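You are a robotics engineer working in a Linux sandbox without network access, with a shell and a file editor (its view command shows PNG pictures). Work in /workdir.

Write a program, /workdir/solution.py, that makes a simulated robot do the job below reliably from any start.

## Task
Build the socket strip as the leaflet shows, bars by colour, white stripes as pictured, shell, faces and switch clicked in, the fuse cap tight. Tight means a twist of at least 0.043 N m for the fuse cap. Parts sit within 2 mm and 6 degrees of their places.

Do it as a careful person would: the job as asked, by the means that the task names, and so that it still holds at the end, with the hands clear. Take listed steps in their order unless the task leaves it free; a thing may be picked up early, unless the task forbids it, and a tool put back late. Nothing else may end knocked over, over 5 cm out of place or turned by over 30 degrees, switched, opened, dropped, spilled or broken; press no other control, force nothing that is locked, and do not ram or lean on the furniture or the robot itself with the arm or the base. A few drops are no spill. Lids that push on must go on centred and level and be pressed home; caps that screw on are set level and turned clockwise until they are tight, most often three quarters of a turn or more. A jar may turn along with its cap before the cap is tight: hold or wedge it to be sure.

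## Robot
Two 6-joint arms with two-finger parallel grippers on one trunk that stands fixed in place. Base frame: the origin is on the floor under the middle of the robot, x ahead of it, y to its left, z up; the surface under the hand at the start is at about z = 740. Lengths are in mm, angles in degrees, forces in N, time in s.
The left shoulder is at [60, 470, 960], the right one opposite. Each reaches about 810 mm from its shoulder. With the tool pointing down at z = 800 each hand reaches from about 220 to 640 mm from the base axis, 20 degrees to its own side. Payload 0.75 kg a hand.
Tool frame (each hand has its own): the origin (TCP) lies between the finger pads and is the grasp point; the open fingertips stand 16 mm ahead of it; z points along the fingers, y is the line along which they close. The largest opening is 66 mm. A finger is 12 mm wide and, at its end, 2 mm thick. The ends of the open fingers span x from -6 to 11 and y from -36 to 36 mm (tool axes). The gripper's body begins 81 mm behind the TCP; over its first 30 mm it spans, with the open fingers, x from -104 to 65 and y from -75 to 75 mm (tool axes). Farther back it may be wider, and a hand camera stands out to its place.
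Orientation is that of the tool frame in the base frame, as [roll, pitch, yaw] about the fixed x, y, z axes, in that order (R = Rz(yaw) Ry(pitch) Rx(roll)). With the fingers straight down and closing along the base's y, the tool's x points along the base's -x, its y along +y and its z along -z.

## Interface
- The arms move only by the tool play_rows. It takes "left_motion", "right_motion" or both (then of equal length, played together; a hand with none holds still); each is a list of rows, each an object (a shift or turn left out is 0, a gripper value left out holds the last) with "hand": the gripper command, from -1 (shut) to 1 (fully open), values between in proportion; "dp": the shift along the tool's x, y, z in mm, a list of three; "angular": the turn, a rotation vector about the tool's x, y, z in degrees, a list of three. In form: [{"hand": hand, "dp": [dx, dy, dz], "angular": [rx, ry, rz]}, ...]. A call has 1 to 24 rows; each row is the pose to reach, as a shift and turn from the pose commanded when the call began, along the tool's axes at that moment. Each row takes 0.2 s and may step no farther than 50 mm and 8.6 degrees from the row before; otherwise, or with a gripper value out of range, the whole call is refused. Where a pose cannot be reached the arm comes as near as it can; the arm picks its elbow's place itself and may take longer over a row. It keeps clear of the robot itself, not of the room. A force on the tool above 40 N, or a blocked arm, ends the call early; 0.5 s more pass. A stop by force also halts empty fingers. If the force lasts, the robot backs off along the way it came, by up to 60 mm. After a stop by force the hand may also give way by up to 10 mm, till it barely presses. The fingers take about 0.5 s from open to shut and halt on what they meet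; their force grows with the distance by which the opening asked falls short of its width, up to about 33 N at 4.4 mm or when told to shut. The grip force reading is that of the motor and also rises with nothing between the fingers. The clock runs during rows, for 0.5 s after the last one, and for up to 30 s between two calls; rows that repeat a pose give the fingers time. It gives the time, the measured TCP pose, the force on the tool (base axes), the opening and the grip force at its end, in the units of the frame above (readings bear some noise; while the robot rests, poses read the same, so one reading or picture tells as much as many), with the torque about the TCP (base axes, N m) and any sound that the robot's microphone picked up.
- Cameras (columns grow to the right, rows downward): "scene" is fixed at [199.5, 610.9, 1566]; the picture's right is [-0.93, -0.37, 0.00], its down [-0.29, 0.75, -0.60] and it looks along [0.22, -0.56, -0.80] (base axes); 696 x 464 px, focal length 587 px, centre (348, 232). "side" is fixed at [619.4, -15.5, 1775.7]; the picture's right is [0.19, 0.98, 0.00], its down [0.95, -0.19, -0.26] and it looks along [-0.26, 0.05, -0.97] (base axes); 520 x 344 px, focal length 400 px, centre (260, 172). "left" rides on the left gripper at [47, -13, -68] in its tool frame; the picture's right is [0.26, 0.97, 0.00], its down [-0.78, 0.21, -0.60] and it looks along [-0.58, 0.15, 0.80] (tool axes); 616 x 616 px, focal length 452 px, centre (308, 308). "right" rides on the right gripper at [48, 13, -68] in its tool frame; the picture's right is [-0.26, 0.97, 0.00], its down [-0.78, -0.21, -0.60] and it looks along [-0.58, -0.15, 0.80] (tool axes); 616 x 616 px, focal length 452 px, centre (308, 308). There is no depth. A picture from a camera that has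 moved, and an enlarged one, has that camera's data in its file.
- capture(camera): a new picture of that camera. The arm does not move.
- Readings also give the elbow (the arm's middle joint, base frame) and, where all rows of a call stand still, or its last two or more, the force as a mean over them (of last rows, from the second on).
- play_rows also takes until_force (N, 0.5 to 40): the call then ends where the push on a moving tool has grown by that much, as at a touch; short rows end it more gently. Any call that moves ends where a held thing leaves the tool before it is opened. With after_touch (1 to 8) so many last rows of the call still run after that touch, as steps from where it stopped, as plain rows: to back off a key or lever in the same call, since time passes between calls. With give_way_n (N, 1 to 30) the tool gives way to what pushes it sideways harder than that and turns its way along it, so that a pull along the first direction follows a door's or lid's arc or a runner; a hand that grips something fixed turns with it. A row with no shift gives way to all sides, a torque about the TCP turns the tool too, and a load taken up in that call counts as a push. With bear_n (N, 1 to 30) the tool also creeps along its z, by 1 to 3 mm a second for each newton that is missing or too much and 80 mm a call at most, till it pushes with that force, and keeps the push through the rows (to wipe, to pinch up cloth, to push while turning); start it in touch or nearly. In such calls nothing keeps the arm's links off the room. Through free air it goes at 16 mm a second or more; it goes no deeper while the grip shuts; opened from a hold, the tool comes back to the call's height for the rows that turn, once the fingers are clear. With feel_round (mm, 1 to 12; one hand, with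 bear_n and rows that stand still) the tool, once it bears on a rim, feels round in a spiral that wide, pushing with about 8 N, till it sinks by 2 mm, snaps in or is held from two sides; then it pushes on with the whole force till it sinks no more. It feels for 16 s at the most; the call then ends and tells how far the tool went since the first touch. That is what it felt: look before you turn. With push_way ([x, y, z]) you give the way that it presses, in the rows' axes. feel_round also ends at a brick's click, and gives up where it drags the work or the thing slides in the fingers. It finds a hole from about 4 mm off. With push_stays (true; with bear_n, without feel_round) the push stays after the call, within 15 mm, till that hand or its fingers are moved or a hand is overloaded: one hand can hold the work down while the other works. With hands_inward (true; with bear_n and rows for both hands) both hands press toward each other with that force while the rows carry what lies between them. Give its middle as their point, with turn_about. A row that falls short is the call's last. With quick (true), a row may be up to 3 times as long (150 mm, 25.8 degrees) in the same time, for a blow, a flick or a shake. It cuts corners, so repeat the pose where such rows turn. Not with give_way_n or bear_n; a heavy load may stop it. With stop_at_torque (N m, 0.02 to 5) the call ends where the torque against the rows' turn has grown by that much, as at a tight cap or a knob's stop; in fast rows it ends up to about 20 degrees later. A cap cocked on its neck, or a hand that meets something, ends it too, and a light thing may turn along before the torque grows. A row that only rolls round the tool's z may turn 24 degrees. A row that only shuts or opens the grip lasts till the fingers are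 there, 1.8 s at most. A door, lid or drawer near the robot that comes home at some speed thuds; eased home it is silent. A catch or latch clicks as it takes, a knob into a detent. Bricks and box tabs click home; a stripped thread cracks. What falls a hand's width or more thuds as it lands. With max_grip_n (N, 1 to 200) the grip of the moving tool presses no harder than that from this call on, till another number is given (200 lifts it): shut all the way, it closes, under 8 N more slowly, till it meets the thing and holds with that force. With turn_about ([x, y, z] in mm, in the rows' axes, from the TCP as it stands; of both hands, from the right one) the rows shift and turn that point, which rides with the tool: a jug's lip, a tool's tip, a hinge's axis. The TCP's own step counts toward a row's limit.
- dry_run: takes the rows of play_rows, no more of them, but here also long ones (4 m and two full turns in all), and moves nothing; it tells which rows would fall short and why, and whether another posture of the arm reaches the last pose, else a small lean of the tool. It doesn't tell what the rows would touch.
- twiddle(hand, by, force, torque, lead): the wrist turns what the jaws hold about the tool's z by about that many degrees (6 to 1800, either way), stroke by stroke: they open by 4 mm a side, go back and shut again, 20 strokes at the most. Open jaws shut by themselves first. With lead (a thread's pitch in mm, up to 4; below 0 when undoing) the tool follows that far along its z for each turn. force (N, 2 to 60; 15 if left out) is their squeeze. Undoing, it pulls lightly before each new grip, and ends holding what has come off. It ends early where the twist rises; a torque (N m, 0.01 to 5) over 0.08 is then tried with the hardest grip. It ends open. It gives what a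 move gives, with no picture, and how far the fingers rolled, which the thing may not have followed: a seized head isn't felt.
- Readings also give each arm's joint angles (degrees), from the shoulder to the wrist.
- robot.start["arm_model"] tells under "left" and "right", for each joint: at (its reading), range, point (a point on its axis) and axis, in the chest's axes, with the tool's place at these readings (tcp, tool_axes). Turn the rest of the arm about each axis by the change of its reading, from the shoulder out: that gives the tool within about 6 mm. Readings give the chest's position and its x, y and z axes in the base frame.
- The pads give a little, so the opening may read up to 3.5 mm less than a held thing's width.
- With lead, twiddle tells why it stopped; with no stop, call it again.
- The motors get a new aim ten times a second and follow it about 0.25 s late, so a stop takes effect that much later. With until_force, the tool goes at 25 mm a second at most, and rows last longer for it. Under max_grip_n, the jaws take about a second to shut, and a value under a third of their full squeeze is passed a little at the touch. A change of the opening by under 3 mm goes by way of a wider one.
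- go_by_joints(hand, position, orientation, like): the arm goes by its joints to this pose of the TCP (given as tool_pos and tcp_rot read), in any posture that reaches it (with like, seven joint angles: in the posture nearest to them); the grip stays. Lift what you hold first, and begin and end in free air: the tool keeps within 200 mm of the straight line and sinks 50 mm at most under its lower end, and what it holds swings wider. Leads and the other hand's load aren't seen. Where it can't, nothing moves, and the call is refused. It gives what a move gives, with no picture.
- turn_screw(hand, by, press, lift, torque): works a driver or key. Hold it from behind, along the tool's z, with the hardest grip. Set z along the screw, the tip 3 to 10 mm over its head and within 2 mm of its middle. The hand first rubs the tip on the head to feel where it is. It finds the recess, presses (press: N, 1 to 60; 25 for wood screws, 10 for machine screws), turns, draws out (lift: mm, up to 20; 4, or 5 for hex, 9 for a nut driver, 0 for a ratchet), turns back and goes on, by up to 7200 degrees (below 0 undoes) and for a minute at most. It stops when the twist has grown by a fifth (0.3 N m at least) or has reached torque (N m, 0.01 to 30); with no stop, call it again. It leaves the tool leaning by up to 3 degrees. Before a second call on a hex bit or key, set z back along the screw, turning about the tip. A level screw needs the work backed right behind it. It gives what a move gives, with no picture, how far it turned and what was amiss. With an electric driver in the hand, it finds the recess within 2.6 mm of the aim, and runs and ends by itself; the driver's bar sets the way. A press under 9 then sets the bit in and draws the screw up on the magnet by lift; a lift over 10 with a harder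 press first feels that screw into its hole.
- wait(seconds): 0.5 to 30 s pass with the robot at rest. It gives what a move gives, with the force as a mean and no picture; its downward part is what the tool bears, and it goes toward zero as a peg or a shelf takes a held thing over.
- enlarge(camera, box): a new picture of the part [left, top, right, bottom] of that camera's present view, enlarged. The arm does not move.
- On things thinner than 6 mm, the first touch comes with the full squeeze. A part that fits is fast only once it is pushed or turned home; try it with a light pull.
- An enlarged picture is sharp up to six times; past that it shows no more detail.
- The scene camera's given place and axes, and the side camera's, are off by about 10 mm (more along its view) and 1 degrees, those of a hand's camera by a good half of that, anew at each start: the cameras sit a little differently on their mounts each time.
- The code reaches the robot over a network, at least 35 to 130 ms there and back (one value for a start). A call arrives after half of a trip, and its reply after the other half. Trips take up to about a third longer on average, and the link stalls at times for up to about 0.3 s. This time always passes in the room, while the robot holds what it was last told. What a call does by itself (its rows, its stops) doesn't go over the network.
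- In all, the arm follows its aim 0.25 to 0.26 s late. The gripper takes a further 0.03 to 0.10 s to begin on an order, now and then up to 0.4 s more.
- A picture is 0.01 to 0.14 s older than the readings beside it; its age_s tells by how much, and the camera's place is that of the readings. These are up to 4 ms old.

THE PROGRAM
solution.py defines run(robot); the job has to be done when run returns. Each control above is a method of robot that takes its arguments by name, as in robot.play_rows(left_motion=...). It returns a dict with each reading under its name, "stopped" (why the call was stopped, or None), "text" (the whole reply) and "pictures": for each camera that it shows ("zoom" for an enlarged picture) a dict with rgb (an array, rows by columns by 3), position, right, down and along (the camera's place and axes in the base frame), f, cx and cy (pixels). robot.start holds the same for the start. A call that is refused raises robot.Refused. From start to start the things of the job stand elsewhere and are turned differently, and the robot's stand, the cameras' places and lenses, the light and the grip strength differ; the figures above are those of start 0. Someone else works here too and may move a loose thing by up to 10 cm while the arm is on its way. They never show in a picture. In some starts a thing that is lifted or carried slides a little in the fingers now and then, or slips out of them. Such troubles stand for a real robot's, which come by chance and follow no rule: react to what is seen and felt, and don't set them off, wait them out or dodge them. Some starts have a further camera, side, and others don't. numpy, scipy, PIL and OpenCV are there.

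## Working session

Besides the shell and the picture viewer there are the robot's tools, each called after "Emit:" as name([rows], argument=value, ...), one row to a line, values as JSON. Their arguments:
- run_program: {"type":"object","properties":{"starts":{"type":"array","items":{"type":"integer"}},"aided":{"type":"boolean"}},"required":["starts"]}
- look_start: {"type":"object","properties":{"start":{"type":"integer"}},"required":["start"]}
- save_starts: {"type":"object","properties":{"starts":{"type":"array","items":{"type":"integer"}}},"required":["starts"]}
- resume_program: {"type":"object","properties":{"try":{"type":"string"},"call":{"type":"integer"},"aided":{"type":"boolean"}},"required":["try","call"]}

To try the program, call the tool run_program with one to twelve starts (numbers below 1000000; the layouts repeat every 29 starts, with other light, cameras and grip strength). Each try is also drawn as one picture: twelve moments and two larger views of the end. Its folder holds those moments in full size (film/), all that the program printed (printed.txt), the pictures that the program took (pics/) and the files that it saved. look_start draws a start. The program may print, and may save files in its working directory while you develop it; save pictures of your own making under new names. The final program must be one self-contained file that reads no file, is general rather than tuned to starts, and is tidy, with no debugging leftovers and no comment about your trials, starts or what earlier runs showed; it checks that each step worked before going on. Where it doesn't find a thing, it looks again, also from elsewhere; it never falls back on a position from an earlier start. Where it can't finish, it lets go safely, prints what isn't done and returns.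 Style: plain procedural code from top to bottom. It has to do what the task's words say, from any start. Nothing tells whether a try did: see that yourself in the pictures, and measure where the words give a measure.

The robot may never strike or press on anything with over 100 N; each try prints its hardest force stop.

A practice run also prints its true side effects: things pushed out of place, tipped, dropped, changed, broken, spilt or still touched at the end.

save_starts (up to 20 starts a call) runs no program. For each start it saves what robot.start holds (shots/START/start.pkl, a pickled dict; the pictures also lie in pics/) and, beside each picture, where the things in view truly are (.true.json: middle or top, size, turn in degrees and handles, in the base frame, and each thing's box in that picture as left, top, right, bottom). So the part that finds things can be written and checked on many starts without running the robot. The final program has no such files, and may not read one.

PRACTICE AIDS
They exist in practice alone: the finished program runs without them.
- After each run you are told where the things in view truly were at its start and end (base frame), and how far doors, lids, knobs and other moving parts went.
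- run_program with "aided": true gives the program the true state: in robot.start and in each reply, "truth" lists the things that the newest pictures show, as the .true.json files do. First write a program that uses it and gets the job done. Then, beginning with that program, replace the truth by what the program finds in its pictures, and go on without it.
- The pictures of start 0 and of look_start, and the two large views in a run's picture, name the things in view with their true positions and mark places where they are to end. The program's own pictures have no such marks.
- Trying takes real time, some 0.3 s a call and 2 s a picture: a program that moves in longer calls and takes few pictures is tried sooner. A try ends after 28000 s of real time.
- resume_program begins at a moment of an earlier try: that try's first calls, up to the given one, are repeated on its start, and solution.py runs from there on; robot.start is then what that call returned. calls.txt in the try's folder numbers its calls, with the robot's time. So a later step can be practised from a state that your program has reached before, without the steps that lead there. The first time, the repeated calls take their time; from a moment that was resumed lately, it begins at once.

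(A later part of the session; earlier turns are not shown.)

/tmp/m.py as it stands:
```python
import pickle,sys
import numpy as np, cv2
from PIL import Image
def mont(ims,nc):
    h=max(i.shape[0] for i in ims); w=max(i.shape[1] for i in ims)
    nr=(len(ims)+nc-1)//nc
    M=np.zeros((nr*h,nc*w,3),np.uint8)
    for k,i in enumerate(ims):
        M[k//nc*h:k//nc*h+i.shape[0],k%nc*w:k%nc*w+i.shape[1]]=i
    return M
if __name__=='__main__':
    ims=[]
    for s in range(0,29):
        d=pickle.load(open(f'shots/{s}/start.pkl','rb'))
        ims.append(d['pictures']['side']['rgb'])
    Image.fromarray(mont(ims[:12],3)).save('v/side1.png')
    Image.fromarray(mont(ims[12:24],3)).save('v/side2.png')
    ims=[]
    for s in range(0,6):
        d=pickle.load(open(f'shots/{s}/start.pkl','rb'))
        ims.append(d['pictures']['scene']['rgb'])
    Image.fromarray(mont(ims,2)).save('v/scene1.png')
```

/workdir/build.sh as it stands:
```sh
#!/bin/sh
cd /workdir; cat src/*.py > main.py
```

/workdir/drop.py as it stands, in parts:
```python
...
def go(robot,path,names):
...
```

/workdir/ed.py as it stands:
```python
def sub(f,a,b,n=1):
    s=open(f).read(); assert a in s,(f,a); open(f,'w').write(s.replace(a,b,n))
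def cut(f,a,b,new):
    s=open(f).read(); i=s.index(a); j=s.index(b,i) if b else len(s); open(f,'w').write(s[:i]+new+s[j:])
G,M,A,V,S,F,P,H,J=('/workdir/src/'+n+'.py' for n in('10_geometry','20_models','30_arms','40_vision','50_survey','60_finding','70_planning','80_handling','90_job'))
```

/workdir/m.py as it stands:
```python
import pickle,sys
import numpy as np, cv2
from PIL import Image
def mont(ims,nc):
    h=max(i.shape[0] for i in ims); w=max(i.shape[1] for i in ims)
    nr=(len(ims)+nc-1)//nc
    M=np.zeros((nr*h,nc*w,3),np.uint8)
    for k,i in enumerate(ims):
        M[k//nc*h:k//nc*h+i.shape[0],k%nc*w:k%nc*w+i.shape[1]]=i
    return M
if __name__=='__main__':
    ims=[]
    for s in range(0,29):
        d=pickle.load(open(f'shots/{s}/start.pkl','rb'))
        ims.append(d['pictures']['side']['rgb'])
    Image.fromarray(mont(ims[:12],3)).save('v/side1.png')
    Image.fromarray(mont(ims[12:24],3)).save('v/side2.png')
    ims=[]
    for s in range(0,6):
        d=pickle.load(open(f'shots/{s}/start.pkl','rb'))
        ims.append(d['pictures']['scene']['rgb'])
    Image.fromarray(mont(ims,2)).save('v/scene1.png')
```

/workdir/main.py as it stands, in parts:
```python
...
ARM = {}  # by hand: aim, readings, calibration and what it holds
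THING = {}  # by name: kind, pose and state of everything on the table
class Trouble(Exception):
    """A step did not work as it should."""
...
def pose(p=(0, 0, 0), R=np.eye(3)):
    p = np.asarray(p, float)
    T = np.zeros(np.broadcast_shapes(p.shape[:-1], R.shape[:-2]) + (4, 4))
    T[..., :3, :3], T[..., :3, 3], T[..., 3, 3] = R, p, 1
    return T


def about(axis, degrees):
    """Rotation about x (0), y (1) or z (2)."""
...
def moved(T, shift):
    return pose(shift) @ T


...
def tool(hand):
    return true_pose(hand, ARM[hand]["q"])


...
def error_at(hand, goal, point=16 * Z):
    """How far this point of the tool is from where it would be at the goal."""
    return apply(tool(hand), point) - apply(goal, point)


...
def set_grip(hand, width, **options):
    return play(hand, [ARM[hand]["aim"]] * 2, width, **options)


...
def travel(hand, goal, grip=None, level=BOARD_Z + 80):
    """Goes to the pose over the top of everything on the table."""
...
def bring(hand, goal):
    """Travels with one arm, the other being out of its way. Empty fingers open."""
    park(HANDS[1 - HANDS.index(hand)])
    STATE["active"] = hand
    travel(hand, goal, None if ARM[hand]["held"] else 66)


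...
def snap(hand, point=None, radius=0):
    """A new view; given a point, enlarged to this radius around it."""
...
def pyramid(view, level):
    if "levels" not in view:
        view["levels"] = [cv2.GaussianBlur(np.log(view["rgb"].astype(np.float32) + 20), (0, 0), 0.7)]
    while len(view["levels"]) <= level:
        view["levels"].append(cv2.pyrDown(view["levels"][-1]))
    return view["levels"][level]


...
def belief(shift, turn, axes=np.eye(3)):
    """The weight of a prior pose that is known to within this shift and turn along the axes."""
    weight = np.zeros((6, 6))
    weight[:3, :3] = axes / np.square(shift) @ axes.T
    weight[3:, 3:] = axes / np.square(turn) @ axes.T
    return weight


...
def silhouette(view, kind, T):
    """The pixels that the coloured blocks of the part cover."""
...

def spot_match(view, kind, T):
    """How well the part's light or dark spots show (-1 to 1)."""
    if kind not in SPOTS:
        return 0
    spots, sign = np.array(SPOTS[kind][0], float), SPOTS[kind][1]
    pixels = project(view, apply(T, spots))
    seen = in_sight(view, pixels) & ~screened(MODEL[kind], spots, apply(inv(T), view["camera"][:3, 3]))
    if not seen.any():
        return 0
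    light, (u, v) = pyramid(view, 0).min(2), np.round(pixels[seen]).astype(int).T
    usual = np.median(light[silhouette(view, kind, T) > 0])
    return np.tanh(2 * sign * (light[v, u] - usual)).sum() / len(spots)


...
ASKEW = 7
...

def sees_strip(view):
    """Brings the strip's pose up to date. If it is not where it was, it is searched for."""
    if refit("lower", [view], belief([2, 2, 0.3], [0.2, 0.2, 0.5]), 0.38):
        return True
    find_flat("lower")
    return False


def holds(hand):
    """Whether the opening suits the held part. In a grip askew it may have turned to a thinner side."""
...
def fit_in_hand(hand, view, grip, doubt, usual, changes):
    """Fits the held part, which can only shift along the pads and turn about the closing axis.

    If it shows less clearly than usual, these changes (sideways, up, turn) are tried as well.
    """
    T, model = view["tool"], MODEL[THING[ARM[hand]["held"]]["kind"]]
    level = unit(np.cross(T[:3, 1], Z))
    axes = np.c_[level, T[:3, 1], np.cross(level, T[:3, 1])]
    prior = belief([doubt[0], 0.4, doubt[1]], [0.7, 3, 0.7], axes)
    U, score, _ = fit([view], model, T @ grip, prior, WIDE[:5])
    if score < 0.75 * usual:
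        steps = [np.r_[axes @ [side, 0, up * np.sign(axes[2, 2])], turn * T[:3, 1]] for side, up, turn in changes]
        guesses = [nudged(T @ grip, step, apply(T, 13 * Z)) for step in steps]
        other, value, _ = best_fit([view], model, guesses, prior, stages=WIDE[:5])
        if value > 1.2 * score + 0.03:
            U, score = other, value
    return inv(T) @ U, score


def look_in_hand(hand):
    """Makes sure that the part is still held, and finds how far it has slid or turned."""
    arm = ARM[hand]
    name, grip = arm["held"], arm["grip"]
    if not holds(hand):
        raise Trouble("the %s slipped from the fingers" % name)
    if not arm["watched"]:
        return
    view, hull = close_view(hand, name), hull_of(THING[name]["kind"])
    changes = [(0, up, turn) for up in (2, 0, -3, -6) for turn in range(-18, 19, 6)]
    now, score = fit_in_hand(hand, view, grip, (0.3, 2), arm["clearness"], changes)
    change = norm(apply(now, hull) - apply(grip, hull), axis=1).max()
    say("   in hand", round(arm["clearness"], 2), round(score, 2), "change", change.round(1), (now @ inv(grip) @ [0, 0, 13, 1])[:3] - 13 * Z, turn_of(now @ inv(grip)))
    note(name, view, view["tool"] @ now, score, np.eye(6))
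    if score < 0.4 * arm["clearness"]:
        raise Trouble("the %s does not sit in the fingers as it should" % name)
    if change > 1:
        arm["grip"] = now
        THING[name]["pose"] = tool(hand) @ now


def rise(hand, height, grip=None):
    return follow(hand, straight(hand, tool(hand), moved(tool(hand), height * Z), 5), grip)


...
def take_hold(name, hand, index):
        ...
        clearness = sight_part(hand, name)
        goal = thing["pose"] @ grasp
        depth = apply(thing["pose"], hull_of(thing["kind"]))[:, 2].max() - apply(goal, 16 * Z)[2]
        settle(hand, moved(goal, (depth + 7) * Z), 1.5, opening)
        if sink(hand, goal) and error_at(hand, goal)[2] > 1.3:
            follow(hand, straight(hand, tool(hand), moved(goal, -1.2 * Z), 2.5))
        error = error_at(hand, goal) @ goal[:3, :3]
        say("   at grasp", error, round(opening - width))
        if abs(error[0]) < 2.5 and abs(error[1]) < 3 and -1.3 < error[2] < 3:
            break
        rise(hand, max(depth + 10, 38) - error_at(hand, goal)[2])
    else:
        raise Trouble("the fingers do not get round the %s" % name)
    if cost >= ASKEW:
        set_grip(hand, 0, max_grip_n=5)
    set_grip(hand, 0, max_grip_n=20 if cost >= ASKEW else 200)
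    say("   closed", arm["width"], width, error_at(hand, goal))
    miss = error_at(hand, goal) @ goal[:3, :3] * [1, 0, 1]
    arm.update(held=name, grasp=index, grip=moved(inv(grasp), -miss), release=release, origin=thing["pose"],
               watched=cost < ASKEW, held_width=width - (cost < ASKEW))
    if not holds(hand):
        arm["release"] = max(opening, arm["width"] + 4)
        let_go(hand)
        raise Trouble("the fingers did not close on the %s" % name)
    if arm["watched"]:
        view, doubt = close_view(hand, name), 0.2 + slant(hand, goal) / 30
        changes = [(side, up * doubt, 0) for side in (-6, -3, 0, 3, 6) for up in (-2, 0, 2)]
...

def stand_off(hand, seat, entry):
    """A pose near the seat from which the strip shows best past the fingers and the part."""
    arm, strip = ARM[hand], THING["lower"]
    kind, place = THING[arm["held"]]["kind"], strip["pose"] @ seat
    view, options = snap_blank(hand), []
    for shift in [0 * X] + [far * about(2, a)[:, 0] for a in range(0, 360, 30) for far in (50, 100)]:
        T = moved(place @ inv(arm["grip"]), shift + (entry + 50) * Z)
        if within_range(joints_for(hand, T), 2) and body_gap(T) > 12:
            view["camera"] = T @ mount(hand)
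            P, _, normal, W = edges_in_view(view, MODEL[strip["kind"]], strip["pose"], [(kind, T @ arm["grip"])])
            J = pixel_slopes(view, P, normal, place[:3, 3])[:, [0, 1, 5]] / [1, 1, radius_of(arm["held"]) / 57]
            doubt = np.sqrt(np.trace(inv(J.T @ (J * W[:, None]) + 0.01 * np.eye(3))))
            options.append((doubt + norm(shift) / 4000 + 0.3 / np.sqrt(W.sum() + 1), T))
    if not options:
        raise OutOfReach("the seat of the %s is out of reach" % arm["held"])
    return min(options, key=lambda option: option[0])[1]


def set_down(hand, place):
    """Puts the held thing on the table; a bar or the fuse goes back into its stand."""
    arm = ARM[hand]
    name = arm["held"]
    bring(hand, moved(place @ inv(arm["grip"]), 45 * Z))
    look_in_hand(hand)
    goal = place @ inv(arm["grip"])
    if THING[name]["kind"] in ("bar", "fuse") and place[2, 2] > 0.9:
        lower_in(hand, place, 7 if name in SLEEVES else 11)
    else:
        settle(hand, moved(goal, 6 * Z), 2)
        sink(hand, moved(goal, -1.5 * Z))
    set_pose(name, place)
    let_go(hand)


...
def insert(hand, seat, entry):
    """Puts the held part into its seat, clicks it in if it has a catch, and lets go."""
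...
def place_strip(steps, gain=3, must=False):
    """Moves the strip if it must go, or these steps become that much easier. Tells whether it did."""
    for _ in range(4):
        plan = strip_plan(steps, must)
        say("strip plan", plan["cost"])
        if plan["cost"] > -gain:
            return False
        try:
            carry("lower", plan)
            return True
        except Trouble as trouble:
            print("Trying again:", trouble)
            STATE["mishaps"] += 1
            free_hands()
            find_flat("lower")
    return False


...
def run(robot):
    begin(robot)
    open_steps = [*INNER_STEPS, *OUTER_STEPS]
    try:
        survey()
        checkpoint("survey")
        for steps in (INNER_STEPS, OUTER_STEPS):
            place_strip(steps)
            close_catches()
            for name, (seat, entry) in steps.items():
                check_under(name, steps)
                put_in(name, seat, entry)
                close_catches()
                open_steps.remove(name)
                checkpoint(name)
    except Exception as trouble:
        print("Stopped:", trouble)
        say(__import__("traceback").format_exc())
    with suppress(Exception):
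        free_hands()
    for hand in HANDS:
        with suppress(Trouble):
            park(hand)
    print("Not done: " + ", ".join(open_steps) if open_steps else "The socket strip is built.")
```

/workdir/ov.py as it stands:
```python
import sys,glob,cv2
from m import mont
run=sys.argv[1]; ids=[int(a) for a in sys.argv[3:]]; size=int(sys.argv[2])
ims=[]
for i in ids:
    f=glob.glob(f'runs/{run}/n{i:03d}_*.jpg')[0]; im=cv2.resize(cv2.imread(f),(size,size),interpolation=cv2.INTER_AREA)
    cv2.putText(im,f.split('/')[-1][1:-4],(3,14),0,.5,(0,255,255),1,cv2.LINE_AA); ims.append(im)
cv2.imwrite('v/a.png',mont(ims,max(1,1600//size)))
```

View /workdir/v/b.png

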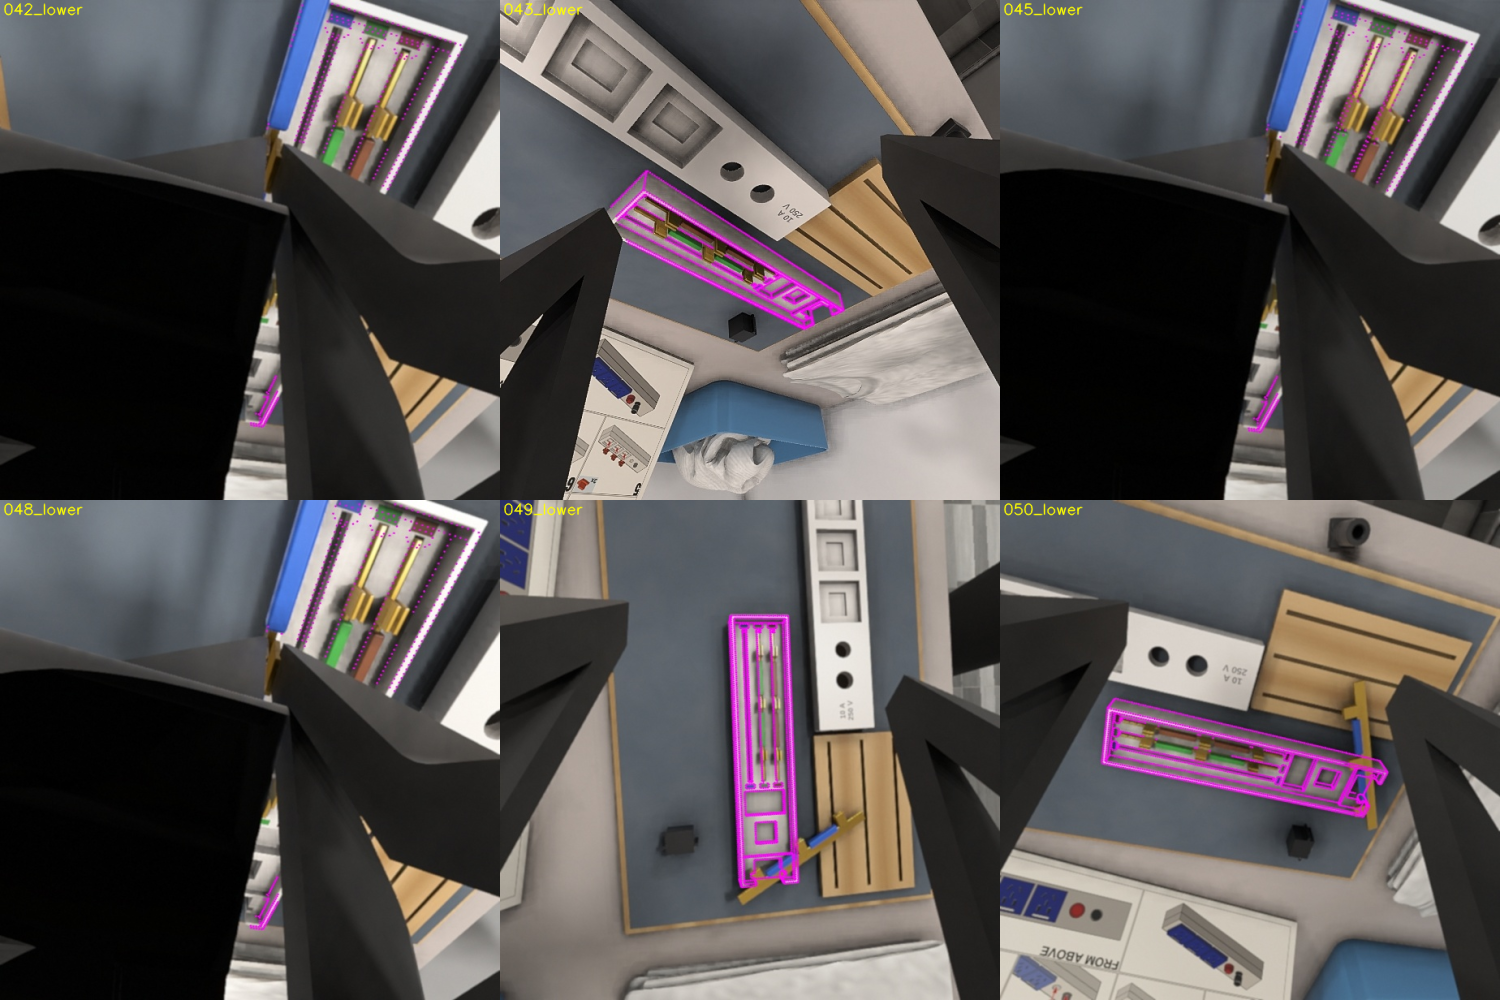

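View /workdir/v/a.png

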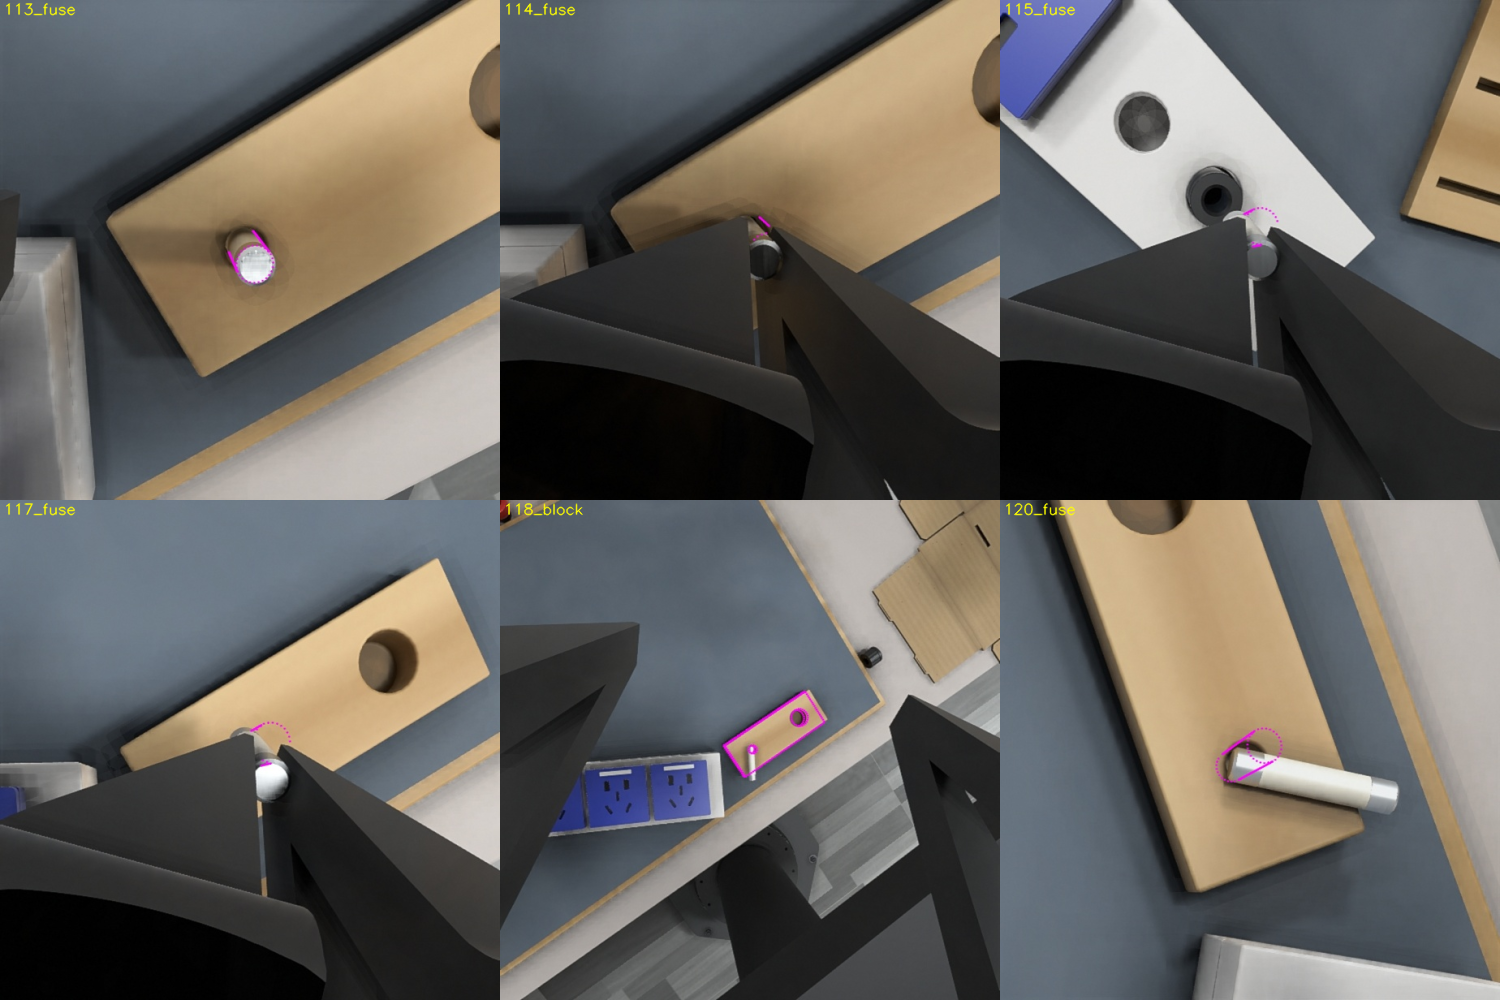

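```bash
cd /workdir && cat > cl.py <<'E'
import re,glob,numpy as np
R=[];G=[];I=[]
for f in sorted(glob.glob('runs/04[1-9]*/log.txt')+glob.glob('runs/05*/log.txt')):
    name=None
    for l in open(f):
        m=re.match(r'\s+\[\d+\] sight_part (.*?) \d\.\d\d',l)
        if m: name=m.group(1)
        m=re.match(r'\s+at grasp \[(.*)\]',l)
        if m:
            g=np.array(m.group(1).split(),float); G.append((abs(g).max(),g,name,f[5:17]))
        m=re.match(r'\s+closed (\S+) (\S+) \[(.*)\]',l)
        if m:
            e=np.array(m.group(3).split(),float); R.append((abs(e[2]),e,g,name,f[5:17]))
        m=re.match(r'\s+in hand (\S+) (\S+) change (\S+) (.*)',l)
        if m: I.append((float(m.group(3)),m.group(1),m.group(2),m.group(4),name,f[5:17]))
print(len(R)); 
for r in sorted(R,key=lambda r:-r[0])[:14]: print(*r[1:])
print(len(G))
for r in sorted(G,key=lambda r:-r[0])[:16]: print(*r[1:])
print(len(I))
for r in sorted(I,key=lambda r:-r[0])[:14]: print(*r)
print(sorted((float(r[1]),r[4]) for r in I)[:25])
E
python cl.py; sed -n '/^def set_grip/,/^def /p' src/30_arms.py
```

```text
374
[-1.9  1.5 -6.6] [-1.7 -0.5  0.9] fuse 052_start88/
[-0.7 -0.9 -4.3] [-1.1  0.5  1.5] shutter 2 045_start54/
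[-0.8 -0.8 -4.2] [-2.5  1.1  2.7] face 1 045_start39/
[-1.8  1.5 -3.2] [-0.9 -1.2  2.3] inlet 041_start71/
[-1.2  2.9 -3.2] [-1.5  0.8  0.1] fuse 045_start45/
[-1.2 -1.5 -3.2] [-0.6 -0.2  1.5] shutter 1 052_start89/
[-0.3  1.5 -3.1] [-1.3  0.9  2.1] cap 041_start71/
[ 0.1  1.2 -3.1] [1.2 0.9 2.6] lower 052_start98/
[ 0.4  0.  -3. ] [0.6 0.6 2. ] inlet 045_start54/
[ 0.1  0.8 -3. ] [-0.3 -1.   2.4] shutter 3 048_start53/
[-1.2 -0.6 -2.9] [-2.1  0.3  1.7] face 1 046_start39/
[-0.9  0.9 -2.9] [-0.8  0.9  2.3] upper 048_start37/
[-0.9  1.5 -2.9] [ 0.9 -0.8  2. ] upper 052_start88/
[-0.4  1.  -2.8] [-0.8  1.1  1.2] shutter 1 041_start77/
405
[  7.3  -4.4 -12. ] lower 048_start53/
[ 2.3  3.3 -9.9] shutter 3 045_start54/
[ 6.2 -0.8 -9.9] fuse 049_start63/
[ 8.   2.2 -5.5] holder 052_start102
[ 5.  -1.5 -6.2] inlet 041_start78/
[ 3.4 -3.  -6. ] holder 048_start53/
[-0.6  2.9  5.8] face 1 048_start46/
[ 4.3 -3.3 -5.7] lower 045_start54/
[ 5.3 -3.1 -5. ] lower 045_start54/
[ 5.3 -3.7 -3.4] face 3 045_start54/
[-5.1  1.   2.8] face 2 052_start88/
[ 2.1 -0.7 -4.8] fuse 049_start63/
[ 4.4  1.3 -1.6] holder 045_start54/
[ 4.4  1.6 -3. ] inlet 048_start53/
[-4.3  0.9  1.7] shutter 1 052_start102
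[-0.4 -0.7 -4.1] inlet 041_start77/
401
15.1 0.61 0.55 [-0.2  0.  -0.4] [ 0.  -5.8  0.1] upper 041_start78/
14.8 0.61 0.57 [-0.1  0.  -0.4] [ 0.  -5.6 -0. ] upper 041_start78/
14.6 0.61 0.53 [-0.1  0.  -0.4] [ 0.1 -5.6  0.1] upper 041_start78/
14.3 0.61 0.54 [ 0.1 -0.1 -0.6] [ 0.2 -5.5  0. ] upper 041_start78/
13.0 0.35 0.57 [-0.1  0.  -0.1] [-0.3 -4.9 -0.3] upper 041_start66/
12.7 0.34 0.4 [-1.7  0.2  5.2] [-0.2 -5.1  0.6] brown bar 045_start45/
12.4 0.35 0.55 [-0.1  0.1 -0.2] [-0.4 -4.6 -0.2] upper 041_start66/
12.2 0.52 0.5 [-0.1  0.4  4.7] [-0.2 -5.3  0.5] brown bar 052_start102
10.7 0.32 0.38 [-1.4  0.7  4.3] [-0.3 -4.3  0.8] green bar 045_start45/
9.9 0.21 0.16 [-1.6 -0.1  6.8] [ -0.  -13.6  -0. ] fuse 052_start88/
9.7 0.49 0.48 [ 0.4  0.  -1.5] [  0. -18.   0.] fuse 045_start33/
8.3 0.63 0.53 [-0.7 -0.1  3.7] [ 0.1 -1.7 -0.2] upper 048_start46/
8.2 0.59 0.61 [ 0.  -0.  -0.4] [ 0.3 -3.1  0.1] upper 045_start39/
7.6 0.5 0.4 [ 0.8 -0.1  4.1] [ 0.1  1.3 -0. ] upper 045_start45/
[(0.15, 'shutter 2'), (0.15, 'shutter 2'), (0.15, 'shutter 2'), (0.15, 'shutter 2'), (0.15, 'shutter 2'), (0.21, 'cap'), (0.21, 'fuse'), (0.21, 'fuse'), (0.23, 'fuse'), (0.24, 'blue bar'), (0.24, 'blue bar'), (0.24, 'blue bar'), (0.24, 'fuse'), (0.25, 'cap'), (0.25, 'shutter 1'), (0.26, 'face 3'), (0.26, 'face 3'), (0.27, 'inlet'), (0.27, 'shutter 1'), (0.28, 'face 3'), (0.28, 'fuse'), (0.28, 'holder'), (0.28, 'shutter 1'), (0.28, 'shutter 1'), (0.28, 'shutter 1')]
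def set_grip(hand, width, **options):
    return play(hand, [ARM[hand]["aim"]] * 2, width, **options)


def hand_hull():
```

```bash
cd /workdir && cat > e1.py <<'E'
from ed import *
sub(H,'''        if abs(error[0]) < 2.5 and abs(error[1]) < 3 and -1.3 < error[2] < 3:
            break
        rise(''','''        if abs(error[0]) < 2.5 and abs(error[1]) < 3 and -1.3 < error[2] < 3:
            if cost >= ASKEW:
                set_grip(hand, 0, max_grip_n=5)
            set_grip(hand, 0, max_grip_n=20 if cost >= ASKEW else 200)
            say("   closed", arm["width"], width, error_at(hand, goal))
            miss = error_at(hand, goal) @ goal[:3, :3] * [1, 0, 1]
            if abs(miss).max() < 4:
                break
            set_grip(hand, opening)
        rise(''')
sub(H,'''    if cost >= ASKEW:
        set_grip(hand, 0, max_grip_n=5)
    set_grip(hand, 0, max_grip_n=20 if cost >= ASKEW else 200)
    say("   closed", arm["width"], width, error_at(hand, goal))
    miss = error_at(hand, goal) @ goal[:3, :3] * [1, 0, 1]
    arm.update(''','''    arm.update(''')
sub(H,'''        if value > 1.2 * score + 0.03:''','''        if value > max(1.2 * score + 0.03, 0.22):''')
sub(H,'''    if score < 0.4 * arm["clearness"]:
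        raise Trouble("the %s does not sit in the fingers as it should" % name)
    if change > 1:''','''    if score < 0.4 * arm["clearness"] - 0.02:
        raise Trouble("the %s does not sit in the fingers as it should" % name)
    if change > 1 and score > 0.15:''')
sub(H,'''def sees_strip(view):''','''def sees_strip(view, least=0.38):''')
sub(H,'''belief([2, 2, 0.3], [0.2, 0.2, 0.5]), 0.38):''','''belief([2, 2, 0.3], [0.2, 0.2, 0.5]), least):''')
sub(H,'''def stand_off(hand, seat, entry):
    """A pose near the seat from which the strip shows best past the fingers and the part."""''','''def stand_off(hand, seat, entry, poor):
    """A pose near the seat, away from the poor ones, from which the strip shows best past the hand."""''')
sub(H,'''            options.append((doubt + norm(shift)''','''            doubt += sum(norm((T - other)[:3, 3]) < 60 for other in poor)
            options.append((doubt + norm(shift)''')
sub(H,'''    name = arm["held"]
    for _ in range(4):
        bring(hand, stand_off(hand, seat, entry))
        look_in_hand(hand)
        if not sees_strip(snap(hand)):
            continue
''','''    name, poor = arm["held"], []
    for _ in range(5):
        if not holds(hand):
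            raise Trouble("the %s slipped from the fingers" % name)
        bring(hand, stand_off(hand, seat, entry, poor))
        look_in_hand(hand)
        T = tool(hand)
        if not sees_strip(snap(hand), 0.3 if poor else 0.38):
            poor.append(T)
            continue
''')
sub(J,'''        except Trouble as trouble:
            print("Trying again:", trouble)
            if THING[name]["pose"] is None:''','''        except Exception as trouble:
            print("Trying again:", trouble)
            say(__import__("traceback").format_exc() * (not isinstance(trouble, Trouble)))
            if THING[name]["pose"] is None:''')
sub(F,'''    """How well the part's light or dark spots show (-1 to 1)."""
''','''    """How well the part's light or dark spots show (-1 to 1)."""
    if kind == "fuse":
        return stands_out(view, silhouette(view, kind, T), 6 * view["f"] / norm((view["camera"] - T)[:3, 3]))
''')
sub(F,'''def spot_match(view, kind, T):''','''def stands_out(view, drawn, reach):
    """How much lighter the drawn pixels are than those beside them on their lightest side (-1 to 1)."""
    light, sides = pyramid(view, 0).min(2), []
    for way in about(2, np.arange(0, 360, 30))[:, :2, 0]:
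        shifted = cv2.warpAffine(drawn, np.c_[np.eye(2), reach * way], drawn.shape[::-1])
        sides.append(cv2.mean(light, np.uint8(shifted > drawn))[0])
    return np.tanh(4 * (cv2.mean(light, drawn)[0] - max(sides)))


def spot_match(view, kind, T):''')
E
python e1.py && ./build.sh; cat > solution.py <<'E'
import sys; sys.path.insert(0,"/workdir")
from drop import *
def run(robot):
    look=main.look_in_hand; n=[1]
    def look_in_hand(hand):
        name=ARM[hand]['held']
        if name=='fuse' and n[0]:
            n[0]=0; T=tool(hand); travel(hand,moved(T@pose(R=about(0,25)),np.r_[500-T[0,3],60-T[1,3],-50]))
            ARM[hand]['held']=None; set_grip(hand,30); set_grip(hand,0); ARM[hand]['held']=name
        return look(hand)
    main.look_in_hand=look_in_hand
    ex=main.examine; k=[0]
    def examine(*a):
        k[0]+=1
        if k[0]>7: raise SystemError
        return ex(*a)
    main.examine=examine
    so=main.stands_out
    main.survey_views=None
    go(robot,'/workdir/runs/048_start63/state_face 3.pkl',['fuse'])
E
```

```text
(no output)
```

Emit:
resume_program(try="048_start63", call=564)

```text
start 63: the program ran to its end; ended at 1562 s after 288 calls; force stops 0; side effects: none; picture: runs/053_start63/film.png
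truly, at the start (base frame, mm): lower shell middle [509.0, 70.0, 762.0], turned -90.0 degrees; brown contact bar middle [359.0, 287.0, 764.0], turned -90.0 degrees; green contact bar middle [394.0, 287.0, 764.0], turned -90.0 degrees; blue contact bar middle [429.0, 287.0, 764.0], turned -90.0 degrees; power inlet middle [293.0, 231.0, 752.0], turned 113.0 degrees; fuse holder middle [464.0, 279.0, 773.0], turned -11.0 degrees; ceramic fuse middle [357.0, -100.0, 769.0], turned -90.0 degrees; safety shutter middle [585.0, -208.0, 757.0], turned 79.0 degrees; safety shutter middle [628.0, 16.0, 757.0], turned -46.0 degrees; safety shutter middle [293.0, -85.0, 746.0], turned -142.0 degrees; upper shell middle [405.0, 54.0, 762.0], turned 79.0 degrees; switch button middle [601.0, -53.0, 763.0], turned -160.0 degrees; fuse cap middle [376.0, -324.0, 747.0], turned 81.0 degrees; socket face middle [499.0, -110.0, 758.0], turned -90.0 degrees; socket face middle [463.0, -257.0, 754.0], turned -5.0 degrees; socket face middle [537.0, -196.0, 758.0], turned -180.0 degrees
truly, at the end (base frame, mm): lower shell middle [402.0, 53.0, 762.0], turned -80.0 degrees; fuse holder middle [388.0, 133.0, 776.0], turned 10.0 degrees; ceramic fuse middle [354.0, -13.0, 754.0], turned 179.0 degrees; upper shell middle [402.0, 53.0, 780.0], turned -80.0 degrees; switch button middle [601.0, -53.0, 763.0], turned -160.0 degrees; fuse cap middle [376.0, -324.0, 747.0], turned 81.0 degrees; socket face middle [401.0, 58.0, 793.0], turned -80.0 degrees; socket face middle [418.0, -41.0, 793.0], turned -80.0 degrees; socket face middle [409.0, 8.0, 793.0], turned -80.0 degrees; folded white t-shirt middle [493.0, 566.0, 769.0], turned -89.0 degrees; folded white t-shirt middle [510.0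, 571.0, 749.0], turned -91.0 degrees; card tray left front ear middle [346.0, -413.0, 741.0], turned to 0.0 degrees (shut 90.0, open 0.0); card tray left inner wall middle [460.0, -353.0, 741.0], turned to 0.0 degrees (shut 90.0, open 0.0); grey work board middle [479.0, 70.0, 752.0], turned -90.0 degrees; card tray left wall top middle [452.0, -389.0, 741.0], turned to 0.0 degrees (shut 90.0, open 0.0); card tray left outer wall middle [445.0, -426.0, 741.0], turned to 0.0 degrees (shut 90.0, open 0.0)
truly, parts that move: card tray left inner wall turns from 90 (shut) to 0 (open) degrees: 0 at the start, 0 to 0 on the way, 0 at the end; card tray left wall top turns from 90 (shut) to 0 (open) degrees: 0 at the start, 0 to 0 on the way, 0 at the end; card tray left front ear turns from 90 (shut) to 0 (open) degrees: 0 at the start, 0 to 0 on the way, 0 at the end; card tray left outer wall turns from 90 (shut) to 0 (open) degrees: 0 at the start, 0 to 0 on the way, 0 at the end; card tray front wall turns from 90 (shut) to 0 (open) degrees: 0 at the start, 0 to 0 on the way, 0 at the end; card tray left back ear turns from 90 (shut) to 0 (open) degrees: 0 at the start, 0 to 0 on the way, 0 at the end
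EXC SystemError()
```

```bash
cd /workdir; grep -v "sees_strip\|twist" runs/053_start63/log.txt | cut -c1-200 | head -90
```

```text
fuse direct left 3.2 t 1048.4
  [1] sight_part fuse 0.44 [ 0.3 -0.1  0.1] [ 0.  -0.5 -0. ] sd [0.4 0.1 2.4]
   at grasp [-3.3 -1.4  3.3] 20
  [2] sight_part fuse 0.44 [ 0.2 -0.5  0. ] [ 0.1 -0.2  0. ] sd [0.5 0.1 3. ]
   at grasp [ 4.4  0.6 -6.4] 20
  [3] sight_part fuse 0.42 [-0.4 -0.1  0.1] [-0.1 -0.3 -0. ] sd [0.5 0.2 2.6]
   at grasp [ 0.3  1.  -0.3] 20
   closed 4.6 6.0 [-0.2 -0.6 -0. ]
  [4] pick fuse 0.53 [-0.8  0.1 -0.4] [0.2 0.2 0. ] sd [1. 1. 1.]
      * left hand out of reach, approached as far as the arm can: row 6 (row 6: joint 2 at its end (1 is at the shoulder); short by 4.0 mm and 0.0 degrees)
Trying again: the fuse slipped from the fingers

  [5] find_again block 0.45 [ 0.2 -0.1  0. ] [ 0.  -0.  -0.6] sd [1. 1. 1.]
  [6] find_again fuse 0.05 [0. 0. 0.] [ 0. -0.  0.] sd [1. 1. 1.]
fuse in block 0.05 0.0
examine fuse 0.28 [483.3  84.3 754.1] tilt 89.0 166.0
  [7] examine fuse 0.28 [0. 0. 0.] [ 0.  0. -0.] sd [1. 1. 1.]
fuse direct left inf t 1133.8
carry fuse left 13.9 [471.9  86.2 754.5] -27.0 tilt 91.0
  [8] sight_part fuse 0.38 [ 0.3 -0.2 -0. ] [-0.1  0.  -0.1] sd [0.1 0.5 1.4]
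   at grasp [ 0.2 -0.8 -0. ] 20
   closed 0.0 6.0 [ 1.8 -1.5  1.8]
Trying again: the fingers did not close on the fuse

  [9] find_again block 0.46 [-0.5  0.2 -0. ] [ 0.   0.  -0.1] sd [1. 1. 1.]
  [10] find_again fuse 0.08 [0. 0. 0.] [-0. -0.  0.] sd [1. 1. 1.]
fuse in block 0.08 0.0
examine fuse 0.26 [499.9  79.1 754.5] tilt 90.0 -108.0
  [11] examine fuse 0.26 [0. 0. 0.] [-0. -0.  0.] sd [1. 1. 1.]
fuse direct left inf t 1202.0
carry fuse left 14.2 [350.   6. 754.] -90.0 tilt 90.0
  [12] sight_part fuse 0.41 [ 0.2 -0.1  0.1] [ 0.2 -0.1  0.8] sd [0.  0.3 1.2]
   at grasp [-0.  -0.3  0.1] 20
   closed 4.4 6.0 [-0.4  0.3  0.2]
  [13] pick fuse 0.69 [-0.5  1.4 -0.2] [ 0.3  0.  -0.2] sd [1. 1. 1.]
   in hand 0.69 0.64 change 0.1 [-0.   0.   0.1] [ 0.  -0.1 -0. ]
  [14] look_in_hand fuse 0.64 [-0.   0.  -0.5] [ 0.2  0.1 -0.1] sd [1. 1. 1.]
  [15] find_again block 0.46 [ 0.1  0.1 -0. ] [ 0.  0. -0.] sd [1. 1. 1.]
  [16] find_again fuse 0.04 [0. 0. 0.] [ 0. -0. -0.] sd [1. 1. 1.]
fuse in block 0.04 0.0
examine fuse 0.27 [350.  -10.4 752.4] tilt 90.0 -1.0
  [17] examine fuse 0.27 [0. 0. 0.] [-0.  0.  0.] sd [1. 1. 1.]
fuse direct right 17.9 t 1276.8
  [18] sight_part fuse 0.54 [-0.2 -3.5  1.6] [-0.4  0.  -0.2] sd [0.1 0.9 0.8]
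   at grasp [0.2 0.7 0.9] 20
   closed 0.0 6.0 [ 0.1  0.3 -1. ]
Trying again: the fingers did not close on the fuse

  [19] find_again block 0.61 [ 0.1 -1.1 -0.1] [-0. -0. -0.] sd [1. 1. 1.]
  [20] find_again fuse 0.04 [0. 0. 0.] [-0. -0.  0.] sd [1. 1. 1.]
fuse in block 0.04 0.0
examine fuse 0.28 [350.2 -10.4 753.7] tilt 90.0 -1.0
  [21] examine fuse 0.28 [0. 0. 0.] [0. 0. 0.] sd [1. 1. 1.]
fuse direct right 20.4 t 1338.8
  [22] sight_part fuse 0.51 [-0.3 -3.4  1.6] [-0.3  0.  -0.1] sd [0.1 1.  0.8]
   at grasp [-0.4 -1.  -0.2] 20
   closed 0.1 6.0 [-0.9 -0.8 -2.1]
Trying again: the fingers did not close on the fuse

  [23] find_again block 0.60 [-0.   0.2 -0.1] [-0. -0. -0.] sd [1. 1. 1.]
  [24] find_again fuse 0.06 [0. 0. 0.] [0. 0. 0.] sd [1. 1. 1.]
fuse in block 0.06 0.0
examine fuse 0.29 [353.9 -10.7 753.9] tilt 90.0 179.0
  [25] examine fuse 0.29 [0. 0. 0.] [-0.  0.  0.] sd [1. 1. 1.]
fuse direct right 17.9 t 1397.5
  [26] sight_part fuse 0.52 [-0.  -2.9  1.9] [-0.3  0.   0. ] sd [0.1 1.  0.8]
   at grasp [2.4 1.5 0.7] 16
   closed 0.0 6.0 [-1.7 -2.3 -3. ]
Trying again: the fingers did not close on the fuse

  [27] find_again block 0.64 [ 0.1  0.  -0. ] [-0. -0. -0.] sd [1. 1. 1.]
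  [28] find_again fuse 0.05 [0. 0. 0.] [ 0. -0.  0.] sd [1. 1. 1.]
fuse in block 0.05 0.0
examine fuse 0.27 [354.2 -10.4 753.6] tilt 90.0 179.0
  [29] examine fuse 0.27 [0. 0. 0.] [-0. -0.  0.] sd [1. 1. 1.]
fuse direct right 20.4 t 1456.6
  [30] sight_part fuse 0.49 [-0.3 -3.2  1.8] [-0.4  0.  -0. ] sd [0.1 1.  0.8]
   at grasp [2.1 1.2 0.8] 12
   closed 0.0 6.0 [-1.7 -1.8 -3.5]
Trying again: the fingers did not close on the fuse

  [31] find_again block 0.60 [-0.2  0.1 -0.1] [-0. -0.  0.] sd [1. 1. 1.]
  [32] find_again fuse 0.05 [0. 0. 0.] [-0.  0. -0.] sd [1. 1. 1.]
fuse in block 0.05 0.0
examine fuse 0.24 [354.1 -10.4 753.6] tilt 90.0 -0.0
  [33] examine fuse 0.24 [0. 0. 0.] [0. 0. 0.] sd [1. 1. 1.]
fuse direct right 22.9 t 1514.3
  [34] sight_part fuse 0.48 [-0.1 -3.2  1.8] [-0.4  0.  -0.8] sd [0.1 1.1 0.9]
   at grasp [2.1 1.3 1. ] 12
   closed 0.0 6.0 [-1.  -2.1 -3.2]
```

```bash
cd /workdir && export OPENBLAS_NUM_THREADS=1; python ov.py 053_start63 500 8 12 13 18 21 26; sed -n '/^def grasps_of/,/^def /p' src/70_planning.py; grep -n -B2 -A22 "^GRIPS\|^GRASP" src/70_planning.py | head -70; sed -n '/^def slant/,/^def /p' src/*.py
```

```text
def grasps_of(kind):
    """All ways to hold a part: tool poses in its frame, widths, openings to come with, and costs."""
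    poses, widths, costs = [], [], []
    angles = np.arange(0, 360, 7.5)
    for point, axis, width, cost in GRIPS[kind]:
        tip = 11 if kind == "shutter" and cost >= ASKEW else 16
        for closing in (axis, -axis):
            ahead = -Z if closing[2] == 0 else X
            R = np.c_[np.cross(closing, ahead), closing, ahead] @ about(1, angles)
            for depth in (5, 3, 1.5) + (-1.5,) * (kind == "fuse"):
                poses.append(pose(point + R @ [-0.5 if kind == "cap" else -3.2, 0, depth - tip], R))
                widths.append(0 * angles + width)
                costs.append(0 * angles + cost + 0.3 * (5 - depth))
    poses, widths, costs = map(np.concatenate, (poses, widths, costs))
    free = np.ones(len(poses), bool)
    for back in np.arange(-1, 30, 1.5):
        rear, front, inner, _ = finger_section(widths + 1.5, max(back, 0))
        for side in (-1, 1):
            row = np.linspace(rear - 3, front + 3, 12)[:, None] * X + side * inner[:, None, None] * Y
            free &= ~inside(MODEL[kind]["shapes"], apply(poses, row + (16 - back) * Z)).any(1)
    spans = np.ptp(hull_of(kind) @ poses[:, :3, 1].T, axis=0)
    spans = np.where((kind == "bar") | ((kind == "shutter") & (costs >= ASKEW)), widths, spans)
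    openings = np.minimum(spans + 2 * PICK_GAP, 66)
    return dict(pose=poses[free], width=widths[free], opening=openings[free], cost=costs[free],
                release=widths[free] + 2 * RELEASE_GAP)


def field_cells(points):
7-
8-# The point between the pads, the closing axis, the part's width there, and a dislike.
9:GRIPS = {
10-    "lower": [((x, 0, 14), Y, 56, abs(x) / 30) for x in (0, -30, 30, -60, 60)],
11-    "strip": [((x, 0, 34), Y, 56, abs(x) / 30) for x in (0, -20, 20)],
12-    "upper": [((x, 0, 17), Y, 56, abs(x + 20) / 15) for x in (-20, 0, -40, -60, 20)],
13-    "bar": [((x, 0, 20), Y, 4.8, abs(x) / 25) for x in (0, -50, 50)] + [((x, 0, 11), Z, 22, 0) for x in (-50, 50)],
14-    "inlet": [((8, 0, 20), Y, 26, 0.2), ((8, 0, 12), Y, 26, 0.5), ((0, 0, 20), X, 22, 0),
15-              ((0, 0, 12), X, 22, 0.3), ((-3.5, 0, 21), Y, 34, 1), ((-3.5, 0, 12), Y, 34, 1)],
16-    "holder": all_round(35, 16) + all_round(25, 16, 0.3),
17-    "shutter": [((0, 0, 11), Y, 5, 0), ((0, 0, 11), X, 15, 0.5), ((0, 0, 1.5), X, 22, 1),
18-                ((0, 0, 1.5), Y, 16, 1)],
19-    "face": [((0, 0, z), axis, 46, cost) for z, cost in ((13, 0), (9, 0.5), (7, 1)) for axis in (X, Y)],
20-    "fuse": all_round(29, 6),
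21-    "switch": all_round(19, 22) + all_round(15.5, 22, 0.5) + all_round(4.5, 15.1, 0.5),
22-    "cap": all_round(11, 17.9) + all_round(7.5, 17.9, 0.3) + all_round(4, 17.9, 1),
23-}
24-# Grips askew, in which a part may turn. They only serve to bring it nearer.
25-ASKEW = 7
26:GRIPS["shutter"] += [((0, 0, z), axis, abs(axis) @ [15, 5, 0], ASKEW + cost) for z, cost in ((16, 0), (17.5, 1))
27-                     for axis in about(2, np.r_[15:76:7.5, 105:166:7.5]) @ X]
28:GRIPS["bar"] += [((x, 0, high / 2), axis, abs(axis) @ [0, 4.8, high], ASKEW + abs(x) / 25)
29-                 for x, high in ((0, 22), (-25, 13.5), (25, 13.5), (-65, 10), (65, 10))
30-                 for axis in about(0, np.arange(0, 180, 15)) @ Y]
31:GRIPS["inlet"] += all_round(20, 37, ASKEW)
32:GRIPS["face"] += [((0, 0, 13), about(2, yaw) @ X, 53, ASKEW) for yaw in (15, 75, 105, 165)]
33-FOLD = {"lower": 1, "strip": 1, "upper": 1, "bar": 2, "inlet": 1, "holder": 4, "shutter": 2, "face": 1,
34-        "fuse": 24, "switch": 24, "cap": 24}
35-PICK_GAP, RELEASE_GAP = 4.0, 2.0
36-FIELD_LOW, FIELD_SIZE = np.array([150, -600]), np.array([700, 1200])
37-
38-
39-@lru_cache(None)
40-def grasps_of(kind):
41-    """All ways to hold a part: tool poses in its frame, widths, openings to come with, and costs."""
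42-    poses, widths, costs = [], [], []
43-    angles = np.arange(0, 360, 7.5)
44-    for point, axis, width, cost in GRIPS[kind]:
45-        tip = 11 if kind == "shutter" and cost >= ASKEW else 16
46-        for closing in (axis, -axis):
47-            ahead = -Z if closing[2] == 0 else X
48-            R = np.c_[np.cross(closing, ahead), closing, ahead] @ about(1, angles)
49-            for depth in (5, 3, 1.5) + (-1.5,) * (kind == "fuse"):
50-                poses.append(pose(point + R @ [-0.5 if kind == "cap" else -3.2, 0, depth - tip], R))
51-                widths.append(0 * angles + width)
52-                costs.append(0 * angles + cost + 0.3 * (5 - depth))
53-    poses, widths, costs = map(np.concatenate, (poses, widths, costs))
54-    free = np.ones(len(poses), bool)
def slant(hand, poses):
    """How much flatter than from an upright tool the camera looks; depth is then hard to judge."""
    along = mount(hand)[:3, 2]
    return np.maximum(angle_between(poses[..., :3, :3] @ along, -Z) - angle_between(along, Z), 0)


def room_cost(poses, widths, openings, fields):
```

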